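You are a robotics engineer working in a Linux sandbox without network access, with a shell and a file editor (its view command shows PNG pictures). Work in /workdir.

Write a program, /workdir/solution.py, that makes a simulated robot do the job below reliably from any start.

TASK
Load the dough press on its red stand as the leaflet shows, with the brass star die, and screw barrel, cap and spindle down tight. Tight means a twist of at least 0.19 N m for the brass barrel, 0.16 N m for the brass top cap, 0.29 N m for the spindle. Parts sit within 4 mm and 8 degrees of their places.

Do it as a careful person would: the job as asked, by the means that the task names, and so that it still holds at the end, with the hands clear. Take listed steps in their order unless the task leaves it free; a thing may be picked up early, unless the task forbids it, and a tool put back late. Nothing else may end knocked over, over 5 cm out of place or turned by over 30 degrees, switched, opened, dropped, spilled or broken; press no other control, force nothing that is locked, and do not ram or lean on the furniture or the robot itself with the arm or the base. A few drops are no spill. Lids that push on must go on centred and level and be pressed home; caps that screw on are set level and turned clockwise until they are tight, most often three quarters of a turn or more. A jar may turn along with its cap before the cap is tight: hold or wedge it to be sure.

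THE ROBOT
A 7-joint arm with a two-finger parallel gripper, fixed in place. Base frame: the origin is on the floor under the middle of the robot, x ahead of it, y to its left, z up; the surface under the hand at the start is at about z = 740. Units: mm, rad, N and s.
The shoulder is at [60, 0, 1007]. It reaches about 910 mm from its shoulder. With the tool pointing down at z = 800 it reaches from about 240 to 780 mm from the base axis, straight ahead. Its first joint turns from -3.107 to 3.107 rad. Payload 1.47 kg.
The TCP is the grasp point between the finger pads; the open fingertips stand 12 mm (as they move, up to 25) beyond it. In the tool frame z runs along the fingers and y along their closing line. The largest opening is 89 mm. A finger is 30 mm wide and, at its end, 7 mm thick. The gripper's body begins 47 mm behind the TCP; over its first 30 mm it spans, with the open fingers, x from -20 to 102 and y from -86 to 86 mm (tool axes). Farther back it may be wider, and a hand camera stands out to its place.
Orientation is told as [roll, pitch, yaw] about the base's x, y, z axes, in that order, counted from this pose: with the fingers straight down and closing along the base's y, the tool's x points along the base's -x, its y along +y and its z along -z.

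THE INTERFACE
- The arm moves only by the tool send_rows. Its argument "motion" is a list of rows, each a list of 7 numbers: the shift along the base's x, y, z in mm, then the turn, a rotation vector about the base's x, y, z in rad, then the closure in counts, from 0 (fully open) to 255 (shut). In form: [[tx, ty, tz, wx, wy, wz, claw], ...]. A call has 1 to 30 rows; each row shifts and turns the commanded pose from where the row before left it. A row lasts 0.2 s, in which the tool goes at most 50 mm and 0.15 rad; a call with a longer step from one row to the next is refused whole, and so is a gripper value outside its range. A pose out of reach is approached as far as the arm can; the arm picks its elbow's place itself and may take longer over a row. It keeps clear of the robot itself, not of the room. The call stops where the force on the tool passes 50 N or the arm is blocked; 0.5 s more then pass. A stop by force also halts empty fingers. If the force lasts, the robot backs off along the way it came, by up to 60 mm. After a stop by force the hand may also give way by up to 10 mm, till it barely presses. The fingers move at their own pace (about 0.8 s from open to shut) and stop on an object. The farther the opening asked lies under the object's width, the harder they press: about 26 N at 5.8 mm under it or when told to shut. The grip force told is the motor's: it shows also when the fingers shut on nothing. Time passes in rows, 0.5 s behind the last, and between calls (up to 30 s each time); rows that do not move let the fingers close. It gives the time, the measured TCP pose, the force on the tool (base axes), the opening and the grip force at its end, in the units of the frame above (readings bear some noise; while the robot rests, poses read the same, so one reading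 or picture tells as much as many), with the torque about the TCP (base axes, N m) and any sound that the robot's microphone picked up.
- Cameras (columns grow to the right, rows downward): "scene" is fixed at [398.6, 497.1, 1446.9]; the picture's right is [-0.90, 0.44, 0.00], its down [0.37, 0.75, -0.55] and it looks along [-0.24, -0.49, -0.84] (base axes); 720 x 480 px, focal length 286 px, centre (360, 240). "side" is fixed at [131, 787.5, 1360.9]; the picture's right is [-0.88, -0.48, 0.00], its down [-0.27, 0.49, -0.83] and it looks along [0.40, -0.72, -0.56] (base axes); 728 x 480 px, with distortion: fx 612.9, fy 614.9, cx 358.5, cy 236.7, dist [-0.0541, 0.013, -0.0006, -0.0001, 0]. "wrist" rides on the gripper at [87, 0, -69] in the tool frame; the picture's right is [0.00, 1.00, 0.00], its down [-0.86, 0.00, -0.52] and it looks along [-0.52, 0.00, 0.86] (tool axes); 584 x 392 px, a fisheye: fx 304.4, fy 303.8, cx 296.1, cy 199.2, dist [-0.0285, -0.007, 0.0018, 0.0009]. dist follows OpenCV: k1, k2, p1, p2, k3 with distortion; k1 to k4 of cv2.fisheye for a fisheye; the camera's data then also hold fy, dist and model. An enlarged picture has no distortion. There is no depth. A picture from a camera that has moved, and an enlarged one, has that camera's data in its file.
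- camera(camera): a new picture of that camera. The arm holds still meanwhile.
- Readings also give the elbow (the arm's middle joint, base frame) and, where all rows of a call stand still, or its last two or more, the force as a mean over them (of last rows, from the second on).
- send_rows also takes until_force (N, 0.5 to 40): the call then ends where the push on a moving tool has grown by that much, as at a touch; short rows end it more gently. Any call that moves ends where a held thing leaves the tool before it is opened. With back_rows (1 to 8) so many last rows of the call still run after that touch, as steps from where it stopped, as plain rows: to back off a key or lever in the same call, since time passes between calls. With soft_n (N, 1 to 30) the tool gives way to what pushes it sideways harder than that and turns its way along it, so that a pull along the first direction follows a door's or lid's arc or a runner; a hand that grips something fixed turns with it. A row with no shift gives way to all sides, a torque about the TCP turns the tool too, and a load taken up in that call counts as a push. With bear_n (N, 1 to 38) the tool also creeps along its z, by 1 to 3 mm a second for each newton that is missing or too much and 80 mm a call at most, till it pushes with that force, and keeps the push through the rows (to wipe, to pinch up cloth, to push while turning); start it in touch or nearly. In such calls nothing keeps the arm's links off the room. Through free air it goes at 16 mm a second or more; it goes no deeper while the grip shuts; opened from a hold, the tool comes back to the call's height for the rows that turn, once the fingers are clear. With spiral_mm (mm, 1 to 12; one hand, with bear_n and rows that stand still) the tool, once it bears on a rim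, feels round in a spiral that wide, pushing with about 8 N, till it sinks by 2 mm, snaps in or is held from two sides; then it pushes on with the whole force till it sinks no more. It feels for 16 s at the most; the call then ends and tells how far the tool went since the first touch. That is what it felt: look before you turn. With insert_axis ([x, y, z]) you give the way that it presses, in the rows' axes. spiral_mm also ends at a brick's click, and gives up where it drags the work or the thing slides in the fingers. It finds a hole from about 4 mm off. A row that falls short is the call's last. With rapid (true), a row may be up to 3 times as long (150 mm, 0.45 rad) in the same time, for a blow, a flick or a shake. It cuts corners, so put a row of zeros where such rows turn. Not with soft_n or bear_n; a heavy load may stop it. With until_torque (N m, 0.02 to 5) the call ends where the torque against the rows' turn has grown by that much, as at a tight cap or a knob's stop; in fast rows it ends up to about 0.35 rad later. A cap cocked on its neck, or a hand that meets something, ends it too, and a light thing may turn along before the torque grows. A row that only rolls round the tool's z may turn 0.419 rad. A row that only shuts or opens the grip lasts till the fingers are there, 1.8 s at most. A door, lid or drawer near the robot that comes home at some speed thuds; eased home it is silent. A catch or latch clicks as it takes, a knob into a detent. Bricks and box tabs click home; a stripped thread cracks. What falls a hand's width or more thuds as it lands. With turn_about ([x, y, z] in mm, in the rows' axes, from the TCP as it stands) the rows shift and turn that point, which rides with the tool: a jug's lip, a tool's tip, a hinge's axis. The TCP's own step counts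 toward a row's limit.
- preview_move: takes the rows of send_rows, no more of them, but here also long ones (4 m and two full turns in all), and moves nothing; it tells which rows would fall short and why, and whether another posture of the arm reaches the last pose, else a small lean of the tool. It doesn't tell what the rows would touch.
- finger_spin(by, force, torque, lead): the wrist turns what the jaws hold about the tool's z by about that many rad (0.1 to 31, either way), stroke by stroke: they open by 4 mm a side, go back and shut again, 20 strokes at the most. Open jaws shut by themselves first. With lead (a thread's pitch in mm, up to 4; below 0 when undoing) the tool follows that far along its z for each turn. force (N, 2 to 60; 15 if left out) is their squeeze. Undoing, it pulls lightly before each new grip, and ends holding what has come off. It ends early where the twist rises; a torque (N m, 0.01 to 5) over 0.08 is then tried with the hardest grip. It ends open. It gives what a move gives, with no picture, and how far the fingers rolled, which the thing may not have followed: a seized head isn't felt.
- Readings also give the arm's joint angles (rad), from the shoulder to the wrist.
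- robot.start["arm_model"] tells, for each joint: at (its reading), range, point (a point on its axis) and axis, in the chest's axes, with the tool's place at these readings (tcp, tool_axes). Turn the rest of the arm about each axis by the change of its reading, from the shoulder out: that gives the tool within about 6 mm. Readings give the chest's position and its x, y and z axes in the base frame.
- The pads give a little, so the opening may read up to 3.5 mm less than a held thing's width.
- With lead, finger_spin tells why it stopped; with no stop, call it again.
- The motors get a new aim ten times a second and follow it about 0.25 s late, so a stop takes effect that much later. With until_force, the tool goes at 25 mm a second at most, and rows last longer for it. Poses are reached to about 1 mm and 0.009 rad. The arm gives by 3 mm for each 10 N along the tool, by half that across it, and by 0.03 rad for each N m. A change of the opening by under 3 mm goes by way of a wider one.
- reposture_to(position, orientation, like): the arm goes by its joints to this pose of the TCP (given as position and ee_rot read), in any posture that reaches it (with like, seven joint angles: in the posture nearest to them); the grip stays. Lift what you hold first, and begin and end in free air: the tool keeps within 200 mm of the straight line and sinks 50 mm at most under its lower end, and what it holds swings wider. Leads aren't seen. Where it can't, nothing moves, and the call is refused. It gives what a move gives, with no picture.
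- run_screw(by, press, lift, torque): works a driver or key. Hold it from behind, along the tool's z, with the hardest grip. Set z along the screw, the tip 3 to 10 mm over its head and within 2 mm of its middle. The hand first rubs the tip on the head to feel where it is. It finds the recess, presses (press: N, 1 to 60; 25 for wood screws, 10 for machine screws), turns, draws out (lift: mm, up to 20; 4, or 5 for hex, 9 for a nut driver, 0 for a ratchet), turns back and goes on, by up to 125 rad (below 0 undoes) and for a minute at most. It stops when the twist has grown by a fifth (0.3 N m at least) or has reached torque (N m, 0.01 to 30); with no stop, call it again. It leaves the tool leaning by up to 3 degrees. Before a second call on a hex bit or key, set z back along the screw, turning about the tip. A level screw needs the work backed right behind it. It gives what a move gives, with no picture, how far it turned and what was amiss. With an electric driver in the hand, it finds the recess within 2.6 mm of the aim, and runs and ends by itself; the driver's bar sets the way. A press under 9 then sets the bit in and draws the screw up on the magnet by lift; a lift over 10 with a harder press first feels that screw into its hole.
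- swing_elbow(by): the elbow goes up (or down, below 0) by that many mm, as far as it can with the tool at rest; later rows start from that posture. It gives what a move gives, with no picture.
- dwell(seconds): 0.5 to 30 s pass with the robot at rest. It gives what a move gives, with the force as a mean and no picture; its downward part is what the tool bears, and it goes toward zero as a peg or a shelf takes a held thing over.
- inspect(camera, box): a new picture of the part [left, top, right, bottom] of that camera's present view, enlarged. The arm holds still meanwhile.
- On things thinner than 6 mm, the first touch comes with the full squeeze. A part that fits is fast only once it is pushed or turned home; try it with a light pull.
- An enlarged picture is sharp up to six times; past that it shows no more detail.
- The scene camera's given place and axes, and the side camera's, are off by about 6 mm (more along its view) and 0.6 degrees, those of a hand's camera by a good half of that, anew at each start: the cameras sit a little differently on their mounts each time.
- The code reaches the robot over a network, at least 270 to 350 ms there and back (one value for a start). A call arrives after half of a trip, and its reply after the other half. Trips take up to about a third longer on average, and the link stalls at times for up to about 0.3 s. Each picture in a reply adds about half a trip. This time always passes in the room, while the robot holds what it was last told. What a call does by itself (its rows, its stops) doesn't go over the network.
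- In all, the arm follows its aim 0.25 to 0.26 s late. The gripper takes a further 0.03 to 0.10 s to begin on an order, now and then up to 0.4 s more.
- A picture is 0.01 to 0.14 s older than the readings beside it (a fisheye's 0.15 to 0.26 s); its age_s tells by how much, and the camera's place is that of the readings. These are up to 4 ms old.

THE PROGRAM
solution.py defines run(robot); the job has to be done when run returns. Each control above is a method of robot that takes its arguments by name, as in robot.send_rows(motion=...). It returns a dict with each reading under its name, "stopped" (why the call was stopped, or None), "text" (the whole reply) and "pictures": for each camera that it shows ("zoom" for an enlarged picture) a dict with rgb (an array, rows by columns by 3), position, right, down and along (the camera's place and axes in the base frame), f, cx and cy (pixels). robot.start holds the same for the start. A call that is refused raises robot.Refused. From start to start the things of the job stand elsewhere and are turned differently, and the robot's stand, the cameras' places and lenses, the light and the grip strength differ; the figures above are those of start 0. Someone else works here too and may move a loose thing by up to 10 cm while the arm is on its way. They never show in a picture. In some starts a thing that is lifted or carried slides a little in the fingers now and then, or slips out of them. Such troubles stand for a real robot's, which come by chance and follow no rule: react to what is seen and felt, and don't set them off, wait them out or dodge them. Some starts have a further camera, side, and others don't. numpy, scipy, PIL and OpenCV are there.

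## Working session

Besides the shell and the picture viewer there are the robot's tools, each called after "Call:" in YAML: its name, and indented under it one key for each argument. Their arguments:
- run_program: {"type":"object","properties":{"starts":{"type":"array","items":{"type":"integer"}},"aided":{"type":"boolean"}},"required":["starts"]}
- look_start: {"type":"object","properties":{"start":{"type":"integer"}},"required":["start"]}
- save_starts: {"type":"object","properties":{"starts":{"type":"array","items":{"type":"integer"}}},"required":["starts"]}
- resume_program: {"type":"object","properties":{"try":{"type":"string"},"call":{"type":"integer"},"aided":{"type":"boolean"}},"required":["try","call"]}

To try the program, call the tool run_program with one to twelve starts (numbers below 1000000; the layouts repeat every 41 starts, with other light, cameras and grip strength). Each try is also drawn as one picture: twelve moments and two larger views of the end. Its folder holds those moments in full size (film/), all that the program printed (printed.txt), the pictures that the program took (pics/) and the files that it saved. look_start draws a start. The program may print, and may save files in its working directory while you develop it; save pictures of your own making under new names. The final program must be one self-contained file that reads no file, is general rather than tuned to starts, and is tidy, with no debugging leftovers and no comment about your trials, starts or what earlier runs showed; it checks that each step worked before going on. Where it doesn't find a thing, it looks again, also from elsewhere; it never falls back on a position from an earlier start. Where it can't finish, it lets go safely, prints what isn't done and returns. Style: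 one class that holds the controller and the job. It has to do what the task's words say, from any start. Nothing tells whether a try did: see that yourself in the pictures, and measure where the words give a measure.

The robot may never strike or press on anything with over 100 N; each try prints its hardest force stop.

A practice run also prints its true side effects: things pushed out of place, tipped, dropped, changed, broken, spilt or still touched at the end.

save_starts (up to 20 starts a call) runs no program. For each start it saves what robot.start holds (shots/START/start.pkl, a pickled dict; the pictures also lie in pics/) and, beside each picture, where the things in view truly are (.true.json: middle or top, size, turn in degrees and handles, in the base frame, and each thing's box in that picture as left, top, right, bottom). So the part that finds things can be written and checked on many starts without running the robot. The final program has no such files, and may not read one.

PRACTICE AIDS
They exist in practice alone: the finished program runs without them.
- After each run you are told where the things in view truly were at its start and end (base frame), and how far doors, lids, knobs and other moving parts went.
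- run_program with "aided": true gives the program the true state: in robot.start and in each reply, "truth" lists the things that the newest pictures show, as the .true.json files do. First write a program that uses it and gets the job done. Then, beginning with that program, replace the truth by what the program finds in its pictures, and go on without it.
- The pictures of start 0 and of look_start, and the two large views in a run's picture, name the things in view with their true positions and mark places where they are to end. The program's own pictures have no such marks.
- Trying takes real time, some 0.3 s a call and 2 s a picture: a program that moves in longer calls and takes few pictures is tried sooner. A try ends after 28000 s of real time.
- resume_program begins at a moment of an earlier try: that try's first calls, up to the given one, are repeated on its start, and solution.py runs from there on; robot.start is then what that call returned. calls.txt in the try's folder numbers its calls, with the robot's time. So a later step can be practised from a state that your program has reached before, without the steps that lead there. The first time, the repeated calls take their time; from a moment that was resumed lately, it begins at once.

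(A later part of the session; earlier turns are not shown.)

```bash
cd /workdir; cat src/g_job.py
```

```text
# ---------------------------------------------------------------- the job

class Mishap(Exception):
    """Something didn't work out, and may be tried again."""


class Failure(Exception):
    """The job can't go on."""


class DoughPressJob:
    def __init__(self, robot):
        self.robot, self.state = robot, robot.start
        self.claw = 0.0
        self.mount = np.zeros(6)
        self.stand = self.post = self.wood = self.rough = self.bare = self.hold = None
        self.loose, self.loaded, self.tried = {}, {}, []
        self.die_in_doubt = False
        self.drop = None; self.rng = np.random.default_rng(SEED + int(abs(robot.start['wrist_force'][0] * 1000 + robot.start['position'][0] * 10 + robot.start['pictures']['scene']['position'][0] * 10)))  #DEV
        self.terrain = self.around = Terrain(SHOULDER)

    # ------------------------------------------------------------ moving

    @property
    def tool(self):
        axes = Rotation.from_euler("xyz", self.state["ee_rot"]).as_matrix() @ TOOL_DOWN
        return Pose(np.array(self.state["position"], float), axes)

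    @property
    def roll(self):
        return self.state["joint angles"][6]

    @property
    def holding(self):
        return self.hold is not None and abs(self.state["opening"] + 1 - self.hold.width) < 4

    def check_hold(self):
        if self.hold and not self.holding:
            raise Mishap(f"the {self.hold.shape.name} slipped out")

    def send(self, rows, **options):
        """Runs the rows with the present grip, and tells why they were stopped, if they were."""
        for first in range(0, len(rows), 30):
            motion = [[*map(float, row), self.claw] for row in rows[first:first + 30]]
            if self.drop is not None and len(rows) > 8:  #DEV
                for k, row in enumerate(motion):  #DEV
                    if first + k >= self.drop * (len(rows) - 3): row[6] = self.claw = 255 * (1 - (self.hold.width + 12) / FULL_OPENING)  #DEV
            self.state = self.robot.send_rows(motion=motion, **options)
            if self.state.get('sound'): log('SOUND', self.state['sound'], self.state['t'])  #DEV
            if self.state["stopped"] and (not options or 'left' in self.state['stopped'] or 'blocked' in self.state['stopped']): log('STOP', self.state['stopped'], self.state['t'], self.state['position'], self.state['wrist_force'])  #DEV
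            if self.state["stopped"]:
                return self.state["stopped"]
        return None

    def follow(self, poses, step=40.0, rest=2, **options):
        rows, last = [], self.tool
        for pose in poses:
            shift, spin = pose.p - last.p, turn_vector(pose.R @ last.R.T)
            pieces = max(1, int(np.ceil(max(norm(shift) / step, norm(spin) / 0.145))))
            rows += [np.r_[shift, spin] / pieces] * pieces
            last = pose
        return self.send(rows + [np.zeros(6)] * rest, **options)

    def shift(self, by, step=20.0, **options):
        return self.follow([self.tool.shifted(by)], step, **options)

    def settle(self, goal):
        """Makes up for what the arm is off, by less each time, as each move ends with some scatter."""
        self.follow([goal], 10)
        for share in (1 / 2, 1 / 3):
            miss = np.r_[goal.p - self.tool.p, turn_vector(goal.R @ self.tool.R.T)]
            self.send([share * miss] + [np.zeros(6)] * 2)

    def feel(self, by, step, force):
        """Shifts the tool from where it was told to be till it meets something, and tells whether it did."""
        pieces = int(np.ceil(norm(by) / step))
        return bool(self.send([np.r_[by / pieces, 0, 0, 0]] * pieces + [np.zeros(6)] * 2, until_force=force))

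    def travel(self, goal):
        """Goes to the goal by the lowest way on which the hand and its load clear everything."""
        self.straighten_arm()
        body, load = hand_skin(round(self.state["opening"])), self.hold
        if load:
            body = np.vstack([body, load.held.at(load.shape.skin)])
        path = sweep(self.tool, goal, 30 if load else 45, self.roll)
        if norm(goal.p - self.tool.p) > 12 or len(path) > 2:
            needs = [max(10 - self.terrain.gap(pose.at(body), 16), -arm_gap(self.terrain, pose),
                         TABLE + 50 - pose.at(body)[:, 2].min(), 0) for pose in path]
            path = [pose.shifted(UP * need) for pose, need in zip(path, ndimage.maximum_filter1d(needs, 3))]
        stop = self.follow([*path, goal], 30 if load else 48)
        self.drop = None  #DEV
        self.check_hold()
        if stop or norm(self.tool.p - goal.p) > 10:
            raise Mishap(f"the arm didn't get there ({stop or 'out of reach'})")

    def straighten_arm(self):
        """Brings the elbow back up if it has wandered to one side."""
        side = np.cross(UP, heading(azimuth(self.tool.along(-247))))
        if abs((self.state["elbow"] - SHOULDER) @ side) > 90:
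            log('elbow', self.state['elbow'], np.array(self.state['joint angles']), end=' -> ')  #DEV
            if abs(self.state["joint angles"][2]) > 1.4 and not self.hold:
                self.raise_elbow()
            else:
                self.state = self.robot.swing_elbow(by=300)
            log(self.state['elbow'], np.array(self.state['joint angles']), self.state['stopped'], np.array(posture(self.tool)))  #DEV

    def grip(self, opening):
        self.claw = float(np.clip(255 * (1 - opening / FULL_OPENING), 0, 255))
        self.send([np.zeros(6)])

    def raise_elbow(self):
        """Lifts the hand over everything on the table and brings the arm into its elbow-up posture."""
        self.shift(UP * max(1110 - self.tool.p[2], 0), 45)
        bearing, away = azimuth(self.tool.p), norm((self.tool.p - SHOULDER)[:2])
        place = SHOULDER * [1, 1, 0] + np.clip(away, 300, 450) * heading(bearing) + UP * 1110
        angles = Rotation.from_matrix(rolled_axes(place, -1.57) @ TOOL_DOWN).as_euler("xyz")
        try:
            self.state = self.robot.reposture_to(position=place.tolist(), orientation=angles.tolist(),
                                                 like=[bearing, -0.1, 0.0, 1.8, 0.0, 1.4, -1.57])
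        except self.robot.Refused:
            log('MISHAP reposture refused')  #DEV
            self.state = self.robot.swing_elbow(by=300)

    # ------------------------------------------------------------ seeing

    def zoom(self, point, radius, blur=1.2):
        """An enlarged picture of the hand camera round this point."""
        camera = self.tool @ CAMERA
        lens = Lens({**self.robot.start["pictures"]["wrist"], "position": camera.p,
                     **dict(zip(("right", "down", "along"), camera.R.T))}, self.mount)
        middle, half = lens.project(point), max(radius * lens.scale(point), 25)
        if not lens.shows(middle):
            raise Mishap("the camera doesn't point at the work")
        box = np.r_[np.maximum(middle - half, 0), np.minimum(middle + half, lens.size)]
        reply = self.robot.inspect(camera="wrist", box=[int(edge) for edge in box])
        self.truth = {t['name']: t for t in reply.get('truth', [])}  #DEV
        self.pic = reply["pictures"]["zoom"]  #DEV
        return View(reply["pictures"]["zoom"], self.mount, blur)

    def views(self, point, radius, stations, floor, blur=1.2):
        """Pictures of the point from those stations (roll, distance, slant, lean) that the arm reaches."""
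        views = []
        for roll, distance, slant, lean in stations:
            pose = viewing_pose(point, roll, distance, slant, floor, lean)
            if pose:
                self.travel(pose)
                views.append(self.zoom(point, radius, blur))
        return views

    def close_views(self, point, radius, slant=0.45, twist=0.0):
        """Two near pictures of the point from either side."""
        near = np.sign(self.roll) or 1
        around = ground_grid(point, 70, 5)
        floor = np.clip(self.terrain.height(around).max() + 20, TABLE + 115, TABLE + 280)
        return self.views(point, radius, [(side * 1.4 + twist, 190, slant, 0) for side in (near, -near)], floor)

    def hidden(self):
        """A test for the points that the fingers, as they stand now, or other things hide from an eye."""
        tool, fingers, terrain = self.tool, hand_boxes(self.state["opening"])[:3], self.around

        def test(points, eye):
            covered = terrain.hides(points, eye)
            if norm(eye - tool.at(CAMERA.p)) < 15:
                sight = points[:, None] + unit(eye - points)[:, None] * np.arange(0.0, 70.0, 3.0)[:, None]
                covered |= in_boxes(fingers, tool.local(sight), 1.0).any(1)
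            return covered
        return test

    def on_axis(self, point, within):
        return norm((point - self.stand.p)[:2]) < within

    def map_terrain(self, shape=None):
        """Maps what is known to stand on the table: all of it, and what there is around this part."""
        clouds = [pose.at(other.skin) for other, pose in (self.loose | self.loaded).items() if other is not shape]
        if self.post:
            clouds.append(self.post.at(POST.skin(3.0)))
        own, foot = [], 120.0
        if shape in self.loose:
            own = [self.loose[shape].at(shape.skin)]
            foot = max(foot, self.stand.local(own[0])[:, 0].max() + 10)
        self.around = Terrain(self.stand.p).adding(self.stand.at(STAND_SKIN), self.stand.at(leaflet_slope(foot)), *clouds)
        self.terrain = self.around.adding(*own)

    def find_stand(self):
        views = [View(picture, blur=0.5) for picture in self.robot.start["pictures"].values()]
        for bearing in (0.0, 0.6, -0.6, 1.2, -1.2, None):
            if any(self.measure_stand(place) for _, place in stand_candidates(views)[:2]):
                return True
            if bearing is not None:
                point = SHOULDER * [1, 1, 0] + 520 * heading(bearing) + UP * TABLE
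                views = self.views(point, 300, [(roll, 480, 0.4, 0) for roll in (-1.57, 1.57)], TABLE + 300, 0.8)
        return False

    def measure_stand(self, place):
        """Measures the stand's neck from all round, which also shows how the hand camera sits."""
        high = self.views(place, 110, [(roll, 380, 0.4, 0) for roll in (-1.57, 1.57)], TABLE + 300)
        found = stand_candidates(high)
        if not found or found[0][0] < 0.35:
            return False
        place = found[0][1]
        stations = (2.5, 175, 0.55, 0), (1.2, 210, 0.3, 0.4), (0, 175, 0.55, 0), (-1.2, 175, 0.55, 0.4), (-2.5, 200, 0.3, 0)
        near = self.views(place + UP * NECK.height, 45, stations, TABLE + 140)
        fit = locate_neck(place, high + near, self.mount)
        log('neck', fit.pose.p, fit.support, self.mount)  #DEV
        if len(near) < 3 or fit.support < 0.8:
            self.mount[:] = 0
            return False
        yaws = azimuth(place) + np.radians(np.arange(-90, 90))
        yaw = yaws[np.argmax(sum(plate_scores(view, fit.pose.p, yaws) for view in high))]
        self.stand = Pose(fit.pose.p, turn(UP * yaw))
        self.map_terrain()
        return True

    def search(self, shapes, tiles, twist=0.0):
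        """Looks down on the tiles from both sides, notes where these parts lie, and gives the pictures."""
        views = []
        for roll, order in ((twist - 1.57, tiles), (twist + 1.57, tiles[::-1])):
            for tile in order:
                views += self.views(np.r_[tile[:2], TABLE + 12], 170, [(roll, 430, 0.37, 0)], TABLE + 290, 0.8)
        if self.wood is None:
            self.wood = wood_hue(views)
        known = [self.stand.at(NECK.skin)] + [pose.at(shape.skin) for shape, pose in self.loaded.items()]
        table = ground_grid(np.mean(tiles, axis=0), np.ptp(tiles, axis=0).max() / 2 + 260, 3)
        plate = ground_grid(self.stand.p, 60, 3)
        for shape in shapes:
            spots = [(place, TABLE) for place in colour_spots(shape, views, self.wood, table, TABLE, known)[:8]]
            spots += [(place, PLATE_TOP) for place in colour_spots(shape, views, self.wood, plate, PLATE_TOP, known)[:1]]
            self.loose.pop(shape, None)
            if pose := best_sighting(shape, views, self.wood, spots):
                self.note(shape, pose)
                known.append(pose.at(shape.skin))
        return views

    def note(self, shape, pose):
        self.loose[shape] = pose
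        if shape is SPINDLE and shape.in_post(pose):
            self.post = pose

    def survey(self, wide=False):
        """Looks for all parts that are still to be loaded, and where the table is bare. Tells whether it saw any."""
        if wide:
            tiles = [(x, y) for k, x in enumerate((-230, 0, 230)) for y in (380, 140, -100, -340)[::(-1) ** k]]
        else:
            tiles = [(x, y) for k, x in enumerate((-130, 130)) for y in (210, -40, -290)[::(-1) ** k]]
        shapes = [shape for shape in (DOUGH, BARREL, CAP, DIE, PISTON, SPINDLE) if shape not in self.loaded]
        views = self.search(shapes, [self.stand.at([x, y, 0]) for x, y in tiles], 0.7 * wide)
        grid = ground_grid(self.stand.p, Terrain.HALF * Terrain.CELL, Terrain.CELL)
        self.rough, self.bare = table_maps(views, grid, self.wood)
        keep('table', rough=self.rough.astype(np.float16), bare=self.bare, stand=(self.stand.p, self.stand.R), mount=self.mount.copy(), wood=self.wood, loose={s.name: (p.p, p.R) for s, p in self.loose.items()})  #DEV
        return bool(self.loose)

    def examine(self, shape, twist=0.0):
        """Measures the part from near, where it was last seen. Gives those pictures, or None if it isn't there."""
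        self.map_terrain(shape)
        last = self.loose[shape]
        place = last.at(shape.mark)
        views = self.close_views(last.at(shape.middle), shape.reach + 22, twist=twist)
        if len(views) < 2:
            return None
        hidden, lowest = self.hidden(), last.at(shape.skin)[:, 2].min()
        fit = identify(shape, place, views, TABLE if lowest < TABLE + 30 else lowest - 9, hidden, [last])
        share = colour_share(shape, fit.pose, views, self.wood, hidden)
        if lowest > TABLE + 30 or (fit.support < 0.5 < share):
            others = [(NECK, self.stand), *self.loaded.items()]
            fit = identify_anyhow(shape, place, views, hidden, others, self.wood, fit)
            share = colour_share(shape, fit.pose, views, self.wood, hidden)
        if fit.pose.tilt < SLIGHT_TILT:
            level = fit.pose.turned(swing(fit.pose.axis, UP), fit.pose.at(shape.middle))
            fit = fit_outline(shape, level, views, (1.2, 0.8, 0.5), level=True, hidden=hidden)
        log('examine', shape.name, self.err(shape, last), self.err(shape, fit.pose), f'sup {fit.support:.2f} col {share:.2f}')  #DEV
        if fit.support < 0.5 or share < 0.5:
            return None
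        self.note(shape, fit.pose)
        self.map_terrain(shape)
        return views

    def locate(self, shape):
        """Measures the part, looking farther and farther afield if it isn't where it was."""
        for where, twist in (("there", 0.0), ("nearby", -0.5), ("table", 0.0), ("press", 0.3), ("afar", 0.5)):
< truncated lines 280-400 >
...ght.R)
        self.hold = replace(self.hold, held=tool.inverse() @ seen)
        return norm(seen.p - thought.p)

    def carry(self, plan, clearance, exact=True):
        """Brings the part over the place that plan gives for the present hold, and gives the pose for letting go."""
        for _ in range(4):
            release = plan(self.hold)
            if release is None:
                return None
            place = release @ self.hold.held
            self.travel(release.shifted(UP * clearance(place)))
            moved = self.measure_held()
            if moved is None and exact:
                raise Mishap(f"the {self.hold.shape.name} can't be made out in the fingers")
            if moved is None or (moved < 3 and plan(self.hold)):
                release = place @ self.hold.held.inverse()
                self.settle(release.shifted(UP * clearance(place)))
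                return release
        raise Mishap(f"the {self.hold.shape.name} keeps sliding in the fingers")

    def let_go(self):
        """Opens the fingers and draws them back till they are clear of the part."""
        hold, self.hold = self.hold, None
        self.loose[hold.shape] = self.tool @ hold.held
        self.grip(hold.width + 8)
        self.shift(-self.tool.axis * hold.standoff)
        self.map_terrain(hold.shape)

    def lower(self, release, beyond, short):
        """Lowers the held part till it rests, feeling round if it stops short. Gives how high it stays."""
        self.feel(-UP * (self.tool.p[2] - release.p[2] + beyond), 2, 5)
        log('set on', f'short {self.tool.p[2] - release.p[2]:.1f}', (self.tool @ self.hold.held).p - self.stand.p, bool(self.state['stopped']), self.state['wrist_force'], self.state['opening'])  #DEV
        if self.holding and self.tool.p[2] - release.p[2] > short:
            self.send([np.zeros(6)] * 2, bear_n=5, spiral_mm=3, insert_axis=[0, 0, -1])
            log('spiral', f'short {self.tool.p[2] - release.p[2]:.1f}', (self.tool @ self.hold.held).p - self.stand.p, self.state['stopped'])  #DEV
        self.check_hold()
        return self.tool.p[2] - release.p[2]

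    def set_down(self):
        """Sets the held part on a bare patch of the table, or the spindle into its post, upright if it can be."""
        shape = self.hold.shape
        spot = self.bare_spot(shape)
        for tilt in shape.stable:
            in_post = shape is SPINDLE and not tilt
            release = self.carry(lambda hold: self.rest_for(hold, spot, tilt), lambda place: 65 if in_post else 25, False)
            if release:
                log('set down', shape.name, tilt, f'lean {lean_of(release):.2f}', np.array(posture(release)), spot)  #DEV
                if self.lower(release, 4, 15 if in_post else np.inf) > 15 and in_post:
                    raise Mishap("the spindle doesn't go into its post")
                return self.let_go()
        raise Mishap(f"the {shape.name} can't be set down")

    def set_on(self, step):
        """Lowers the held part onto or into the press and lets it go, if that works with this hold."""
        hover = self.around.height(self.stand.p, 26) + 14 + 0.2 * step.shape.height
        shape = step.shape  #DEV
        if self.drops and self.seat_for(step, self.hold): self.drops -= 1; self.drop = self.rng.uniform(0.5, 1.0); log('INJECT', shape.name, f'{self.drop:.2f}', self.state['t'])  #DEV
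        for _ in range(3):
            release = self.carry(lambda hold: self.seat_for(step, hold), lambda place: hover - place.p[2])
            if release is None:
                return
            above = self.tool
            down = self.lower(release, 0, 5) < 5 if step.fall else self.lower(release, 4, 1.8) < 3
            if down and (step.shape is not SPINDLE or self.start_thread()):
                return self.let_go()
            if self.feel(UP * (above.p[2] - self.tool.p[2]), 5, 14) and self.state["wrist_force"][2] < -6:
                self.feel(-UP * 4, 2, 25)
                return self.let_go()

    # ------------------------------------------------------------ screwing

    def twist(self, angle, rate=0.14, **options):
        """Turns the tool clockwise round the press's axis, and tells whether it was stopped."""
        pieces = int(np.ceil(angle / rate))
        return bool(self.send([np.r_[0, 0, 0, -UP * angle / pieces]] * pieces + [np.zeros(6)] * 3, **options))

    def steady_twist(self):
        """The twist that the resting hand bears, from several readings."""
        readings = []
        for _ in range(5):
            self.send([np.zeros(6)])
            readings.append(self.state["wrist_torque"][2])
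        log(' steady', readings, end='')  #DEV
        return float(np.mean(readings))

    def start_thread(self):
        """Turns the held spindle into the cap, and tries with a light pull whether the thread has taken it."""
        pinch = (self.tool @ self.hold.held).along(self.hold.height)
        angle = free_turn(self.tool, pinch, 4.5)
        self.twist(max(angle, 0.3), bear_n=3, insert_axis=[0, 0, -1], turn_about=(pinch - self.tool.p).tolist())
        low = self.tool.p[2]
        for _ in range(6):
            self.send([np.r_[UP, 0, 0, 0]] * 2 + [np.zeros(6)] * 3)
            log('thread', angle, f'rise {self.tool.p[2] - low:.1f}', self.state['mean force'], (self.tool @ self.hold.held).p - self.stand.p, self.roll)  #DEV
            self.check_hold()
            if self.tool.p[2] > low + 2.5:
                return False
            if self.state["mean force"][2] < -3.5:
                break
        self.send([np.r_[-UP, 0, 0, 0]] * 2)
        return True

    def roll_by(self, angle):
        pieces = int(abs(angle) / 0.4) + 1
        self.send([np.r_[0, 0, 0, self.tool.axis * angle / pieces]] * pieces + [np.zeros(6)] * 2)

    def draw_tight(self, step):
        """Turns on by small steps till the part bears a firm twist, or the pads slip at well over the one needed."""
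        width, twists = self.state["opening"], [0.0]
        while self.roll < 2.5 and abs(self.state["opening"] - width) < 2:
            self.twist(0.03)
            twists.append(self.state["wrist_torque"][2])
            log(f'  {self.roll:.2f}:{twists[-1]:.2f}', self.state.get('sound', ''), end='')  #DEV
            if twists[-1] > FIRM_TWIST and self.steady_twist() > FIRM_TWIST - 0.03:
                log()  #DEV
                return True
        log()  #DEV
        return np.percentile(twists, 75) > 1.4 * step.torque

    def wind(self, step, width):
        """Screws the spindle down by its handle, half a turn at a time. Tells whether it got tight."""
        for _ in range(16):
            self.grip(0)
            first, held = self.roll, abs(self.state["opening"] - width) < 4
            tight = held and self.twist(max(2.1 - first, 0.1), rate=0.1, until_torque=0.16) and self.draw_tight(step)
            self.grip(width + 10)
            if tight or not held:
                return tight
            self.send([np.r_[-UP * PITCH * (self.roll - first) / (2 * np.pi), 0, 0, 0]])
            self.roll_by(-np.pi)
        return False

    def spin(self, step, width):
        """Screws the barrel or the cap down. Tells whether it got tight."""
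        for _ in range(4):
            self.state = self.robot.finger_spin(by=25, force=20, torque=0.8 * FIRM_TWIST, lead=PITCH)
            self.claw = 255 * (1 - self.state["opening"] / FULL_OPENING)
            log('spin', self.state['fingers rolled'], self.state['stopped'], self.state.get('sound', ''))  #DEV
            if "twist" in (self.state["stopped"] or ""):
                self.roll_by(1.4 - self.roll)
                self.grip(0)
                tight = self.draw_tight(step)
                self.grip(width + 10)
                if tight:
                    return True
        return False

    def tighten(self, step, pose):
        """Takes the part, which stands on the press in this pose, from above and screws it down."""
        hold = holds_of(step)[0]
        yaw = np.arctan2(pose.R[1, 0], pose.R[0, 0])
        turns = (0, np.pi) if step.shape is SPINDLE else np.arange(0, 6.2, 0.3)
        places = [(0, Pose(np.r_[self.stand.p[:2], pose.p[2]], turn(UP * (yaw + more)))) for more in turns]
        tool = plan_release(hold, places, self.around, 3.0, -1.0)
        if tool is None:
            raise Mishap(f"the hand can't get over the {step.shape.name}")
        standoff = hold.standoff
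        self.grip(hold.width + 12)
        self.travel(tool.shifted(UP * standoff))
        self.settle(tool.shifted(UP * standoff))
        screw = self.wind if step.shape is SPINDLE else self.spin
        tight = not self.feel(-UP * standoff, 4, 4) and screw(step, hold.width)
        self.shift(UP * standoff)
        return tight

    # ------------------------------------------------------------ the steps

    def on_press(self, step):
        """The part's pose, if the pictures show it standing upright on the press's axis."""
        shape = step.shape
        self.map_terrain(shape)
        home = upright(self.stand.along(step.home))
        guesses = [home.turned(UP * yaw, home.p) for yaw in (np.arange(0, np.pi, 0.1) if shape is SPINDLE else [0])]
        for twist in (0.0, -0.8):
            views = self.close_views(home.along(shape.height), shape.radius + 16, 0.25 if step.fall else 0.45, twist)
            if len(views) < 2:
                continue
            hidden = self.hidden()
            rises = range(-4, round(step.seat - step.home) + 6)
            fits = [fit_outline(shape, guess, views, hidden=hidden) for guess in search_outline(shape, guesses, views, 3, rises, 2, hidden)]
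            fit = max(fits, key=lambda fit: fit.support)
            share = colour_share(shape, fit.pose, views, self.wood, hidden)
            off = fit.pose.at(shape.middle) - home.at(shape.middle)
            if step.torque: log('TRUTH', {k: (v['centre'], v.get('turn'), v.get('yaw')) for k, v in self.truth.items() if k in [s.shape.name for s in STEPS]})  #DEV
            log('on press', shape.name, off, f'tilt {np.degrees(fit.pose.tilt):.1f} sup {fit.support:.2f} col {share:.2f}', self.err(shape, fit.pose))  #DEV
            if (fit.support > (0.5 if share > 0.4 else 0.75) and fit.pose.tilt < (0.2 if step.fall else 0.07)
                    and norm(off[:2]) < (4.5 if step.fall else 2.5) and -4.5 < off[2] < step.seat - step.home + 3.5):
                self.loose[shape] = fit.pose
                return fit.pose
        return None

    def advance(self, step):
        """Does the next thing that this part needs, and tells whether it is now loaded."""
        shape = step.shape
        if self.holding:
            self.set_down()
        near = shape in self.loose and self.on_axis(self.loose[shape].at(shape.middle), 25)
        if not (near and (pose := self.on_press(step))):
            views = self.locate(shape)
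            if self.die_in_doubt and not self.on_axis(self.loose[shape].at(shape.middle), 90):
                self.die_in_doubt = False
                self.loose[DIE] = self.loaded.pop(DIE)
                self.load(STEPS[0])
            else:
                self.pick(step, views)
                if not self.die_in_doubt:
                    self.set_on(step)
            return False
        self.die_in_doubt = False
        if not step.torque:
            return True
        if not self.tighten(step, pose):
            raise Mishap(f"the {shape.name} didn't get tight")
        pose = self.on_press(step)
        if pose is None or pose.p[2] > self.stand.p[2] + step.home + 3.5:
            raise Mishap(f"the {shape.name} isn't screwed home")
        return True

    def persist(self, action, tries):
        """Repeats the action, clearing up after each mishap, till it reports success. Tells whether it did."""
        for _ in range(tries):
            try:
                if action():
                    return True
            except (Mishap, self.robot.Refused) as mishap:
                print(f"Trying again: {mishap}.")
                log('MISHAP', mishap, self.state['t'])  #DEV
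                self.recover()
        return False

    def load(self, step):
        shape = step.shape
        self.tried.clear()
        self.drops = int(shape.name in DROP); DROP[:] = [n for n in DROP if n != shape.name]  #DEV
        if not self.persist(lambda: self.advance(step), 20):
            raise Failure(f"the {shape.name} couldn't be loaded")
        log('LOADED', shape.name, self.state['t'], f'cpu {time.process_time():.0f} wall {time.time() - T0:.0f}')  #DEV
        self.loaded[shape] = self.loose.pop(shape)

    def recover(self):
        """Draws the hand back and, if the part has left it, notes where that part has likely come down."""
        if self.hold and not self.holding:
            shape = self.hold.shape
            place = (self.tool @ self.hold.held).at(shape.mark)
            self.loose[shape] = shape.resting(place, self.around.height(place), np.eye(3))
            self.die_in_doubt |= shape is BARREL and self.on_axis(place, 120)
            self.hold = None
            self.grip(max(self.state["opening"] + 12, 40))
        self.shift(-self.tool.axis * 40)

    def stand_clear(self):
        """Puts down whatever the hand still holds, and lifts the hand off the work."""
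        if self.holding:
            try:
                self.set_down()
            except Mishap:
                self.feel(UP * (TABLE - self.tool.p[2]), 4, 4)
                self.let_go()
        self.shift(UP * max(TABLE + 260 - self.tool.p[2], 0), 45)

    def run(self):
        try:
            self.raise_elbow()
            if not self.persist(self.find_stand, 2):
                raise Failure("the red stand wasn't found")
            self.persist(self.survey, 3)
            for step in STEPS:
                self.load(step)
            print("The press is loaded and screwed tight.")
        except (Failure, Mishap, self.robot.Refused) as trouble:
            left = ", ".join(step.shape.name for step in STEPS if step.shape not in self.loaded)
            print(f"Stopped, as {trouble}. Not done: {left}.")
        self.stand_clear()

    def err(self, shape, pose):  #DEV
        t = self.truth.get(shape.name)  #DEV
        pts = pose.at(shape.skin)  #DEV
        return f"[{' '.join(f'{v:.1f}' for v in pose.at(shape.middle) - t['centre'])} t{np.degrees(pose.tilt):.0f}/{t['tilt']}]" if t else f'{pose.at(shape.middle).round()} t{np.degrees(pose.tilt):.0f}'  #DEV


import time; T0 = time.time(); LOG = open('log.txt', 'w')  #DEV
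KEPT = count()  #DEV
SEED, DROP = 0, []  #DEV
def keep(kind, **d):  #DEV
    import pickle; pickle.dump(d, open(f'{kind}_{next(KEPT):03}.pkl', 'wb'))  #DEV
def log(*a, **k):  #DEV
    print(*a, **k, file=LOG, flush=True)  #DEV


def run(robot):
    np.set_printoptions(suppress=True, precision=2, linewidth=200)  #DEV
    DoughPressJob(robot).run()
```

```bash
cd /workdir; sed -n 276,404p src/g_job.py
```

```text
    def locate(self, shape):
        """Measures the part, looking farther and farther afield if it isn't where it was."""
        for where, twist in (("there", 0.0), ("nearby", -0.5), ("table", 0.0), ("press", 0.3), ("afar", 0.5)):
            if where == "nearby" and shape in self.loose:
                self.search([shape], [self.loose[shape].p])
            elif where == "press":
                self.loose[shape] = shape.resting(self.stand.p, self.around.height(self.stand.p, 26) - 12, np.eye(3))
            elif where in ("table", "afar"):
                self.survey(wide=where == "afar")
            if shape in self.loose and (views := self.examine(shape, twist)):
                return views
        raise Failure(f"the {shape.name} wasn't found")

    # ------------------------------------------------------------ picking and placing

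    def seat_for(self, step, hold):
        """A tool pose that sets the part on the press. The spindle must then be turned far before it is let go."""
        places = []
        if step.shape is SPINDLE and self.post and hold.pitch > 0.45:
            return None
        for yaw in YAWS:
            place = Pose(self.stand.along(step.seat), turn(UP * yaw))
            room = free_turn(place @ hold.held.inverse(), place.p, 4.5) if step.shape is SPINDLE else 4.5
            if room > 1.7:
                places.append((-room, place))
        return plan_release(hold, places, self.around, step.fall, self.roll if self.holding else 0.0)

    def bare_spot(self, shape):
        """A patch of bare table within easy reach, for setting a part down."""
        grid = ground_grid(self.stand.p, Terrain.HALF * Terrain.CELL, Terrain.CELL)
        room = ndimage.distance_transform_edt(self.bare & (self.around.height(grid) < TABLE + 2)) * Terrain.CELL
        cost = (np.abs(np.linalg.norm((grid - SHOULDER)[..., :2], axis=2) - 480)
                + 0.3 * np.linalg.norm((grid - self.stand.p)[..., :2], axis=2)
                + 8 * np.maximum(shape.reach + 40 - room, 0) + 2 * np.maximum(130 - room, 0))
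        return grid[np.unravel_index(cost.argmin(), cost.shape)]

    def rest_for(self, hold, spot, tilt):
        """A tool pose that sets the part down at this tilt. If it lies, its top should point half towards the robot."""
        if hold.shape is SPINDLE and not tilt:
            poses = [Pose(self.post.p, turn(UP * yaw)) for yaw in YAWS if self.post]
        else:
            poses = [hold.shape.resting(spot, TABLE, turn(UP * yaw) @ turn([0, pitch, 0]))
                     for yaw, pitch in product(YAWS, {tilt, -tilt})]
        places = []
        for pose in poses:
            if lean_of(tool := pose @ hold.held.inverse()) < LEAN_LIMIT:
                places.append((6 * abs(pose.axis @ heading(azimuth(spot)) + 0.6) + self.clutter(tool, hold.width), pose))
        return plan_release(hold, places, self.around, 0.0, 0.0)

    def clutter(self, tool, opening):
        """How likely the pictures make it that the fingertips meet a low edge, or the hand a low thing."""
        local = hand_skin(opening)
        points = tool.at(local)
        cells = self.terrain.cells(points)
        tips, low = points[:, 2] < TABLE + 14, (points[:, 2] < TABLE + 45) & (local[:, 2] < -30)
        return 3 * self.rough[cells][tips].sum() / max(tips.sum(), 1) + 0.03 * (low & ~self.bare[cells]).sum()

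    def grasp_risk(self, tool, opening):
        """What speaks against this grasp: the clutter, and failed tries like it. Two of these rule it out."""
        failed = sum(abs(other.R[:, 1] @ tool.R[:, 1]) ** 8 for other in self.tried
                     if norm(other.p - tool.p) < 20 and angle_between(other.axis, tool.axis) < 0.3)
        return self.clutter(tool, opening) + (3 * failed if failed < 1.3 else np.inf)

    def choose_grasp(self, step):
        """The best grasp that lets the part go straight onto the press or, failing that, be set down better."""
        shape, pose = step.shape, self.loose[step.shape]
        if shape is PISTON and self.on_axis(pose.along(6), 8) and 0.7 < pose.tilt < 2.4:
            # Jammed on edge in the barrel's mouth, it swivels square as the pads close on its faces.
            pose = pose.turned(swing(pose.axis, pose.axis * [1, 1, 0]), pose.along(6))
        around = self.around.adding(ground_under(shape, pose))
        spot = self.bare_spot(shape)
        for tilt in (None, *shape.stable):
            leads_on = cache(lambda hold: self.seat_for(step, hold) if tilt is None else self.rest_for(hold, spot, tilt))
            if grasp := plan_grasp(step, pose, tilt or 0.0, around, self.grasp_risk, leads_on):
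                hold, tool, opening = grasp  #DEV
                log('grasp', f'hold {hold.cost:.2f} lean {lean_of(tool):.2f} open {opening} via {tilt} crowd {crowding(around, tool.at(hand_skin(opening)))} risk {self.grasp_risk(tool, opening):.2f}', np.array(posture(tool)))  #DEV
                return grasp
        self.tried.clear()
        raise Mishap(f"the fingers can't get at the {shape.name}")

    def pick(self, step, views):
        shape = step.shape
        hold, tool, opening = self.choose_grasp(step)
        seen = self.loose[shape]
        self.tried.append(tool)
        self.grip(opening)
        self.travel(tool.shifted(-tool.axis * hold.standoff))
        view, hidden = self.zoom(seen.at(shape.middle), shape.reach + 10), self.hidden()
        check = fit_outline(shape, seen, [view], (2.5, 1.5, 0.8), level=True, hidden=hidden)
        fit = fit_outline(shape, seen, views + [view], (1.5, 0.8, 0.5), level=True, hidden=hidden)
        log('pregrasp', self.err(shape, check.pose), f'{check.support:.2f}', self.err(shape, fit.pose), f'{fit.support:.2f}')  #DEV
        if check.support < 0.4 or norm((check.pose.p - seen.p)[:2]) > 3.5:
            raise Mishap(f"the {shape.name} isn't where it was")
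        tool = tool.shifted(fit.pose.p - seen.p)
        self.settle(tool.shifted(-tool.axis * hold.standoff))
        if self.feel(tool.axis * hold.standoff, 4, 4) and (tool.p - self.tool.p) @ tool.axis > 1.2 + lean_of(tool):
            log('met', tool.p - self.tool.p, self.state['wrist_force'])  #DEV
            raise Mishap(f"the fingers met something beside the {shape.name}")
        self.grip(0)
        self.hold = replace(hold, held=hold.held.shifted(self.tool.local(tool.p) * [1, 0, 1]))
        log('gripped', self.state['opening'], self.tool.p - tool.p, self.state['wrist_force'], np.array(self.state['joint angles']))  #DEV
        if not self.holding:
            raise Mishap(f"the fingers didn't close on the {shape.name} as they should")
        self.terrain = self.around
        if self.feel(seen.axis * 50 if shape is SPINDLE and shape.in_post(seen) else UP * 15, 5, 14):
            log('lift stop', self.state['stopped'], self.tool.p - tool.p, self.state['wrist_force'], self.state['opening'])  #DEV
            self.check_hold()
            if self.state["wrist_force"][2] < -6:
                self.feel(tool.p - self.tool.p, 2, 25)
                self.let_go()
                raise Mishap(f"the {shape.name} didn't come up")
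        self.tried.pop()

    def measure_held(self):
        """Sees how the part sits in the fingers. Gives how far its foot is from where it was thought to be, or None."""
        tool, shape = self.tool, self.hold.shape
        thought = tool @ self.hold.held
        view = self.zoom(thought.at(shape.middle), shape.reach + 18)
        fit = fit_held(shape, thought, self.hold.height, tool, view, self.hidden())
        keep('held', shape=shape.name, thought=(thought.p, thought.R), height=self.hold.height, tool=(tool.p, tool.R), pic=self.pic, mount=self.mount.copy(), opening=self.state['opening'], truth=self.truth.get(shape.name))  #DEV
        log('->', tool.inverse().R @ (fit.pose.along(self.hold.height) - thought.along(self.hold.height)), f'{np.degrees(angle_between(fit.pose.axis, thought.axis)):.1f}', self.err(shape, fit.pose))  #DEV
        if fit.support < 0.4:
            return None
        seen = Pose(fit.pose.p, turn(swing(thought.axis, fit.pose.axis)) @ thought.R)
        self.hold = replace(self.hold, held=tool.inverse() @ seen)
        return norm(seen.p - thought.p)

    def carry(self, plan, clearance, exact=True):
```

```bash
cd /workdir; cat src/a_geom.py src/b_shapes.py
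```

```text
"""Loads the dough press: die, barrel, dough, piston, cap and spindle, in the leaflet's order.

Parts are found by colour in the hand camera's pictures and then measured by fitting their
outlines to the edges in close views. Units are mm, rad, N and N m, in the base frame.
"""
from dataclasses import dataclass, replace
from functools import cache
from heapq import heappop, heappush
from itertools import count, product

import cv2
import numpy as np
from scipy import ndimage
from scipy.optimize import least_squares
from scipy.spatial.transform import Rotation

UP = np.array([0.0, 0.0, 1.0])
TOOL_DOWN = np.diag([-1.0, 1.0, -1.0])
TABLE = 740.0


# ---------------------------------------------------------------- geometry

def norm(v):
    return float(np.linalg.norm(v))


def unit(v):
    v = np.asarray(v, float)
    return v / np.maximum(np.linalg.norm(v, axis=-1, keepdims=True), 1e-9)


def wrap(angle):
    return (angle + np.pi) % (2 * np.pi) - np.pi


def turn(vector):
    return Rotation.from_rotvec(vector).as_matrix()


def turn_vector(matrix):
    return Rotation.from_matrix(matrix).as_rotvec()


def heading(angle):
    return np.array([np.cos(angle), np.sin(angle), 0.0])


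def angle_between(a, b):
    return float(np.arctan2(norm(np.cross(a, b)), np.dot(a, b)))


def swing(a, b):
    """The shortest turn that takes direction a to direction b, as a rotation vector."""
    axis = np.cross(a, b)
    if norm(axis) < 1e-9:
        axis = np.cross(a, [0.6, 0.8, 0.0])
    return unit(axis) * angle_between(a, b)


def ground_grid(centre, half, cell):
    steps = np.arange(-half, half + 1e-6, cell)
    return np.dstack([*np.meshgrid(centre[0] + steps, centre[1] + steps, indexing="ij"), np.zeros((len(steps),) * 2)])


def tool_axes(yaw, back=UP):
    """The tool's axes at this yaw, with its back leaning towards the given direction."""
    return turn(swing(UP, unit(back))) @ turn(UP * yaw) @ TOOL_DOWN


def yaw_and_lean(axes):
    lean = swing(UP, -axes[:, 2])
    level = turn(-lean) @ axes @ TOOL_DOWN
    return float(np.arctan2(level[1, 0], level[0, 0])), lean


@dataclass
class Pose:
    """A place and a set of axes. A part's place is the middle of its foot, its z its own axis."""
    p: np.ndarray
    R: np.ndarray

    @property
    def axis(self):
        return self.R[:, 2]

    @property
    def tilt(self):
        return angle_between(self.axis, UP)

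    def at(self, local):
        return self.p + np.asarray(local, float) @ self.R.T

    def along(self, height):
        return self.p + self.axis * height

    def local(self, points):
        return (np.asarray(points, float) - self.p) @ self.R

    def shifted(self, shift):
        return Pose(self.p + shift, self.R)

    def turned(self, vector, about):
        rotation = turn(vector)
        return Pose(about + rotation @ (self.p - about), rotation @ self.R)

    def inverse(self):
        return Pose(-self.p @ self.R, self.R.T)

    def __matmul__(self, other):
        return Pose(self.at(other.p), self.R @ other.R)


def upright(place):
    return Pose(np.array(place, float), np.eye(3))


# ---------------------------------------------------------------- the parts' shapes

class Turned:
    """A body of revolution: its section, the circles that show as edges and its plain walls.

    A circle that is listed several times counts that much more in a fit.
    """
    CELL = 0.25

    def __init__(self, section, rings, walls, place=None):
        self.rings, self.walls = rings, walls
        self.place = place or upright([0, 0, 0])
        self.section = np.array(section, float)
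        self.low = self.section[:, 1].min() - 1
        size = (self.section.max(0) - [0, self.low]) / self.CELL + 8
        solid = np.zeros((int(size[1]), int(size[0])), np.uint8)
        cv2.fillPoly(solid, [np.round((self.section - [0, self.low]) / self.CELL).astype(np.int32)], 1)
        self.solid = cv2.erode(solid, np.ones((5, 5), np.uint8)) > 0

    def holds(self, points):
        q = self.place.local(points)
        row = np.clip((q[..., 2] - self.low) / self.CELL, 0, self.solid.shape[0] - 1).astype(int)
        col = np.clip(np.hypot(q[..., 0], q[..., 1]) / self.CELL, 0, self.solid.shape[1] - 1).astype(int)
        return self.solid[row, col]

    def edges(self, eye, spacing):
        """Points on the rings and on the walls' outlines as seen from eye, and their tangents."""
        eye = self.place.local(eye)
        points, tangents = [], []
        for radius, height in self.rings:
            a = np.linspace(0, 2 * np.pi, max(int(2 * np.pi * radius / spacing), 8), endpoint=False)
            points.append(np.c_[radius * np.cos(a), radius * np.sin(a), np.full(len(a), height)])
            tangents.append(np.c_[-np.sin(a), np.cos(a), np.zeros(len(a))])
        away = np.hypot(eye[0], eye[1])
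        for radius, low, high in self.walls:
            if away > 2 * radius:
                seen = (high - low) * away / norm(eye)
                heights = np.linspace(low, high, int(seen / spacing) + 3)[1:-1]
                for side in (-1, 1):
                    foot = radius * heading(np.arctan2(eye[1], eye[0]) + side * np.arccos(radius / away))
                    points.append(foot + np.outer(heights, UP))
                    tangents.append(np.tile(UP, (len(heights), 1)))
        return self.place.at(np.vstack(points)), np.vstack(tangents) @ self.place.R.T

    def skin(self, spacing):
        """Points all over the surface."""
        points = []
        for a, b in zip(self.section, np.roll(self.section, -1, 0)):
            for radius, height in np.linspace(a, b, int(norm(b - a) / spacing) + 1, endpoint=False):
                if radius > 0:
                    angles = np.linspace(0, 2 * np.pi, int(2 * np.pi * radius / spacing) + 4, endpoint=False)
                    points += [radius * heading(angle) + UP * height for angle in angles]
        return self.place.at(points)


class Shape:
    """A part, made of bodies of revolution. The last one has the colour, and its middle is the mark.

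    stable are the tilts at which the part stays when it is set down, askew those on an edge.
    """
    SIGHT = np.r_[np.arange(1.0, 12.0), np.arange(12.0, 100.0, 2.5)]

    def __init__(self, name, *bodies, colour="gold", stable=(), askew=()):
        self.name, self.bodies, self.colour, self.stable, self.askew = name, bodies, colour, stable, askew
        self.skin = np.vstack([body.skin(4.0) for body in bodies])
        self.height = self.skin[:, 2].max()
        self.radius = np.hypot(self.skin[:, 0], self.skin[:, 1]).max()
        self.middle = UP * self.height / 2
        self.reach = np.linalg.norm(self.skin - self.middle, axis=1).max()
        self.coloured = bodies[-1].skin(4.0)
        self.mark = (self.coloured.min(0) + self.coloured.max(0)) / 2

    def resting(self, place, floor, axes):
        """The pose with these axes that has its mark over place and its lowest point on floor."""
        foot = place - axes @ self.mark
        return Pose(np.r_[foot[:2], floor - (self.skin @ axes[2]).min()], axes)

    def resting_poses(self, place, floor, tilts):
        """The ways it may lie at this place with these tilts."""
        poses = []
        for tilt in tilts:
            ways = int(np.ceil(2 * np.pi * np.sin(tilt) * self.reach / 7 + 1e-6)) if len(self.bodies) == 1 else 32
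            for angle in np.arange(ways) * 2 * np.pi / ways:
                poses.append(self.resting(place, floor, turn(UP * angle) @ turn([0, tilt, 0])))
        return poses

    def outline(self, pose, eye, spacing):
        """The edge points that the part itself doesn't hide from eye, in its own frame."""
        eye = pose.local(eye)
        points, tangents = map(np.vstack, zip(*(body.edges(eye, spacing) for body in self.bodies)))
        sight = points[:, None] + unit(eye - points)[:, None] * self.SIGHT[:, None]
        seen = ~np.any([body.holds(sight).any(1) for body in self.bodies], axis=0)
        return points[seen], tangents[seen]


class Spindle(Shape):
    @staticmethod
    def in_post(pose):
        return pose.tilt < 0.3 and pose.p[2] < TABLE + 25

    def outline(self, pose, eye, spacing):
        points, tangents = super().outline(pose, eye, spacing)
        seen = points[:, 2] > (42 if self.in_post(pose) else -1)
        return points[seen], tangents[seen]


NECK = Shape("neck", Turned(
    [(19, -8), (25.2, -8), (25.2, 11.3), (24.55, 12), (19.9, 12), (19, 11.1)],
    rings=[(24.55, 12), (19.9, 12)], walls=[]))
DIE = Shape("brass star die", Turned(
    [(0, 0), (18, 0), (18, 4), (23.5, 4), (23.5, 11.4), (22.9, 12), (0, 12)],
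    rings=[(23.2, 12), (23.6, 4.3), (18, 0)], walls=[(23.5, 4, 12)]),
    stable=(0, 1.57, np.pi), askew=(0.22, 0.45))
BARREL = Shape("brass barrel", Turned(
    [(25.7, 0), (29.3, 0), (29.3, 21), (25, 25), (25, 94), (22, 94), (22, 18), (25.7, 18)],
    rings=[(24.2, 94), (21.8, 94), (25.3, 82.3), (25.3, 25.2), (29.5, 0.5), (25.7, 0)],
    walls=[(25, 26, 92), (29.6, 0, 20)]),
    stable=(0, 1.63, np.pi), askew=(0.12, 0.25))
DOUGH = Shape("dough roll", Turned(
    [(0, 0), (15.5, 0), (19, 4), (19, 44), (15.5, 48), (0, 48)],
    rings=[(15.4, 48), (18.7, 43.8), (18.8, 4), (15.4, 0)], walls=[(18.9, 4, 44)]),
    colour="yellow", stable=(0, 1.57), askew=(0.25,))
PISTON = Shape("white piston", Turned(
    [(0, 0), (20.5, 0), (20.5, 12), (8, 12), (8, 26), (0, 26)],
    rings=[(20.1, 12), (20.1, 0.5), (7.7, 25.7)], walls=[(20.4, 0, 12), (8, 12, 26)]),
    colour="white", stable=(0, 1.57, 2.3), askew=(0.22, 0.45, np.pi))
CAP = Shape("brass top cap", Turned(
    [(25.6, 0), (28.8, 0), (28.8, 17), (11, 17), (11, 25), (6.3, 25), (6.3, 12), (25.6, 12)],
    rings=[(28.2, 17), (28.9, 0.5), (11.1, 25.1), (7.3, 25.2), (11.8, 17), (25.7, 0)], walls=[(29.2, 0, 17)]),
    stable=(0, 1.57, np.pi), askew=(0.17, 0.34, 2.72))
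POST = Turned([(0, 0), (18, 0), (18, 40), (0, 40)], rings=[], walls=[])
SPINDLE = Spindle("spindle", Turned(
    [(0, 0), (4.8, 0), (5.8, 1.5), (5.8, 74), (9, 74), (9, 92), (0, 92)],
    rings=[(8.5, 91.5), (9.1, 74.1)] + 4 * [(5.6, 1)], walls=[(5.85, 3, 73)]), Turned(
    [(0, -32), (7, -32), (8, -31), (8, 31), (7, 32), (0, 32)],
    rings=[(7.1, -31.5), (7.1, 31.5)], walls=[(7.9, -31, -9), (7.9, 9, 31)],
    place=Pose(UP * 83, turn([np.pi / 2, 0, 0]))),
    colour="dark", stable=(0, 1.53))
```

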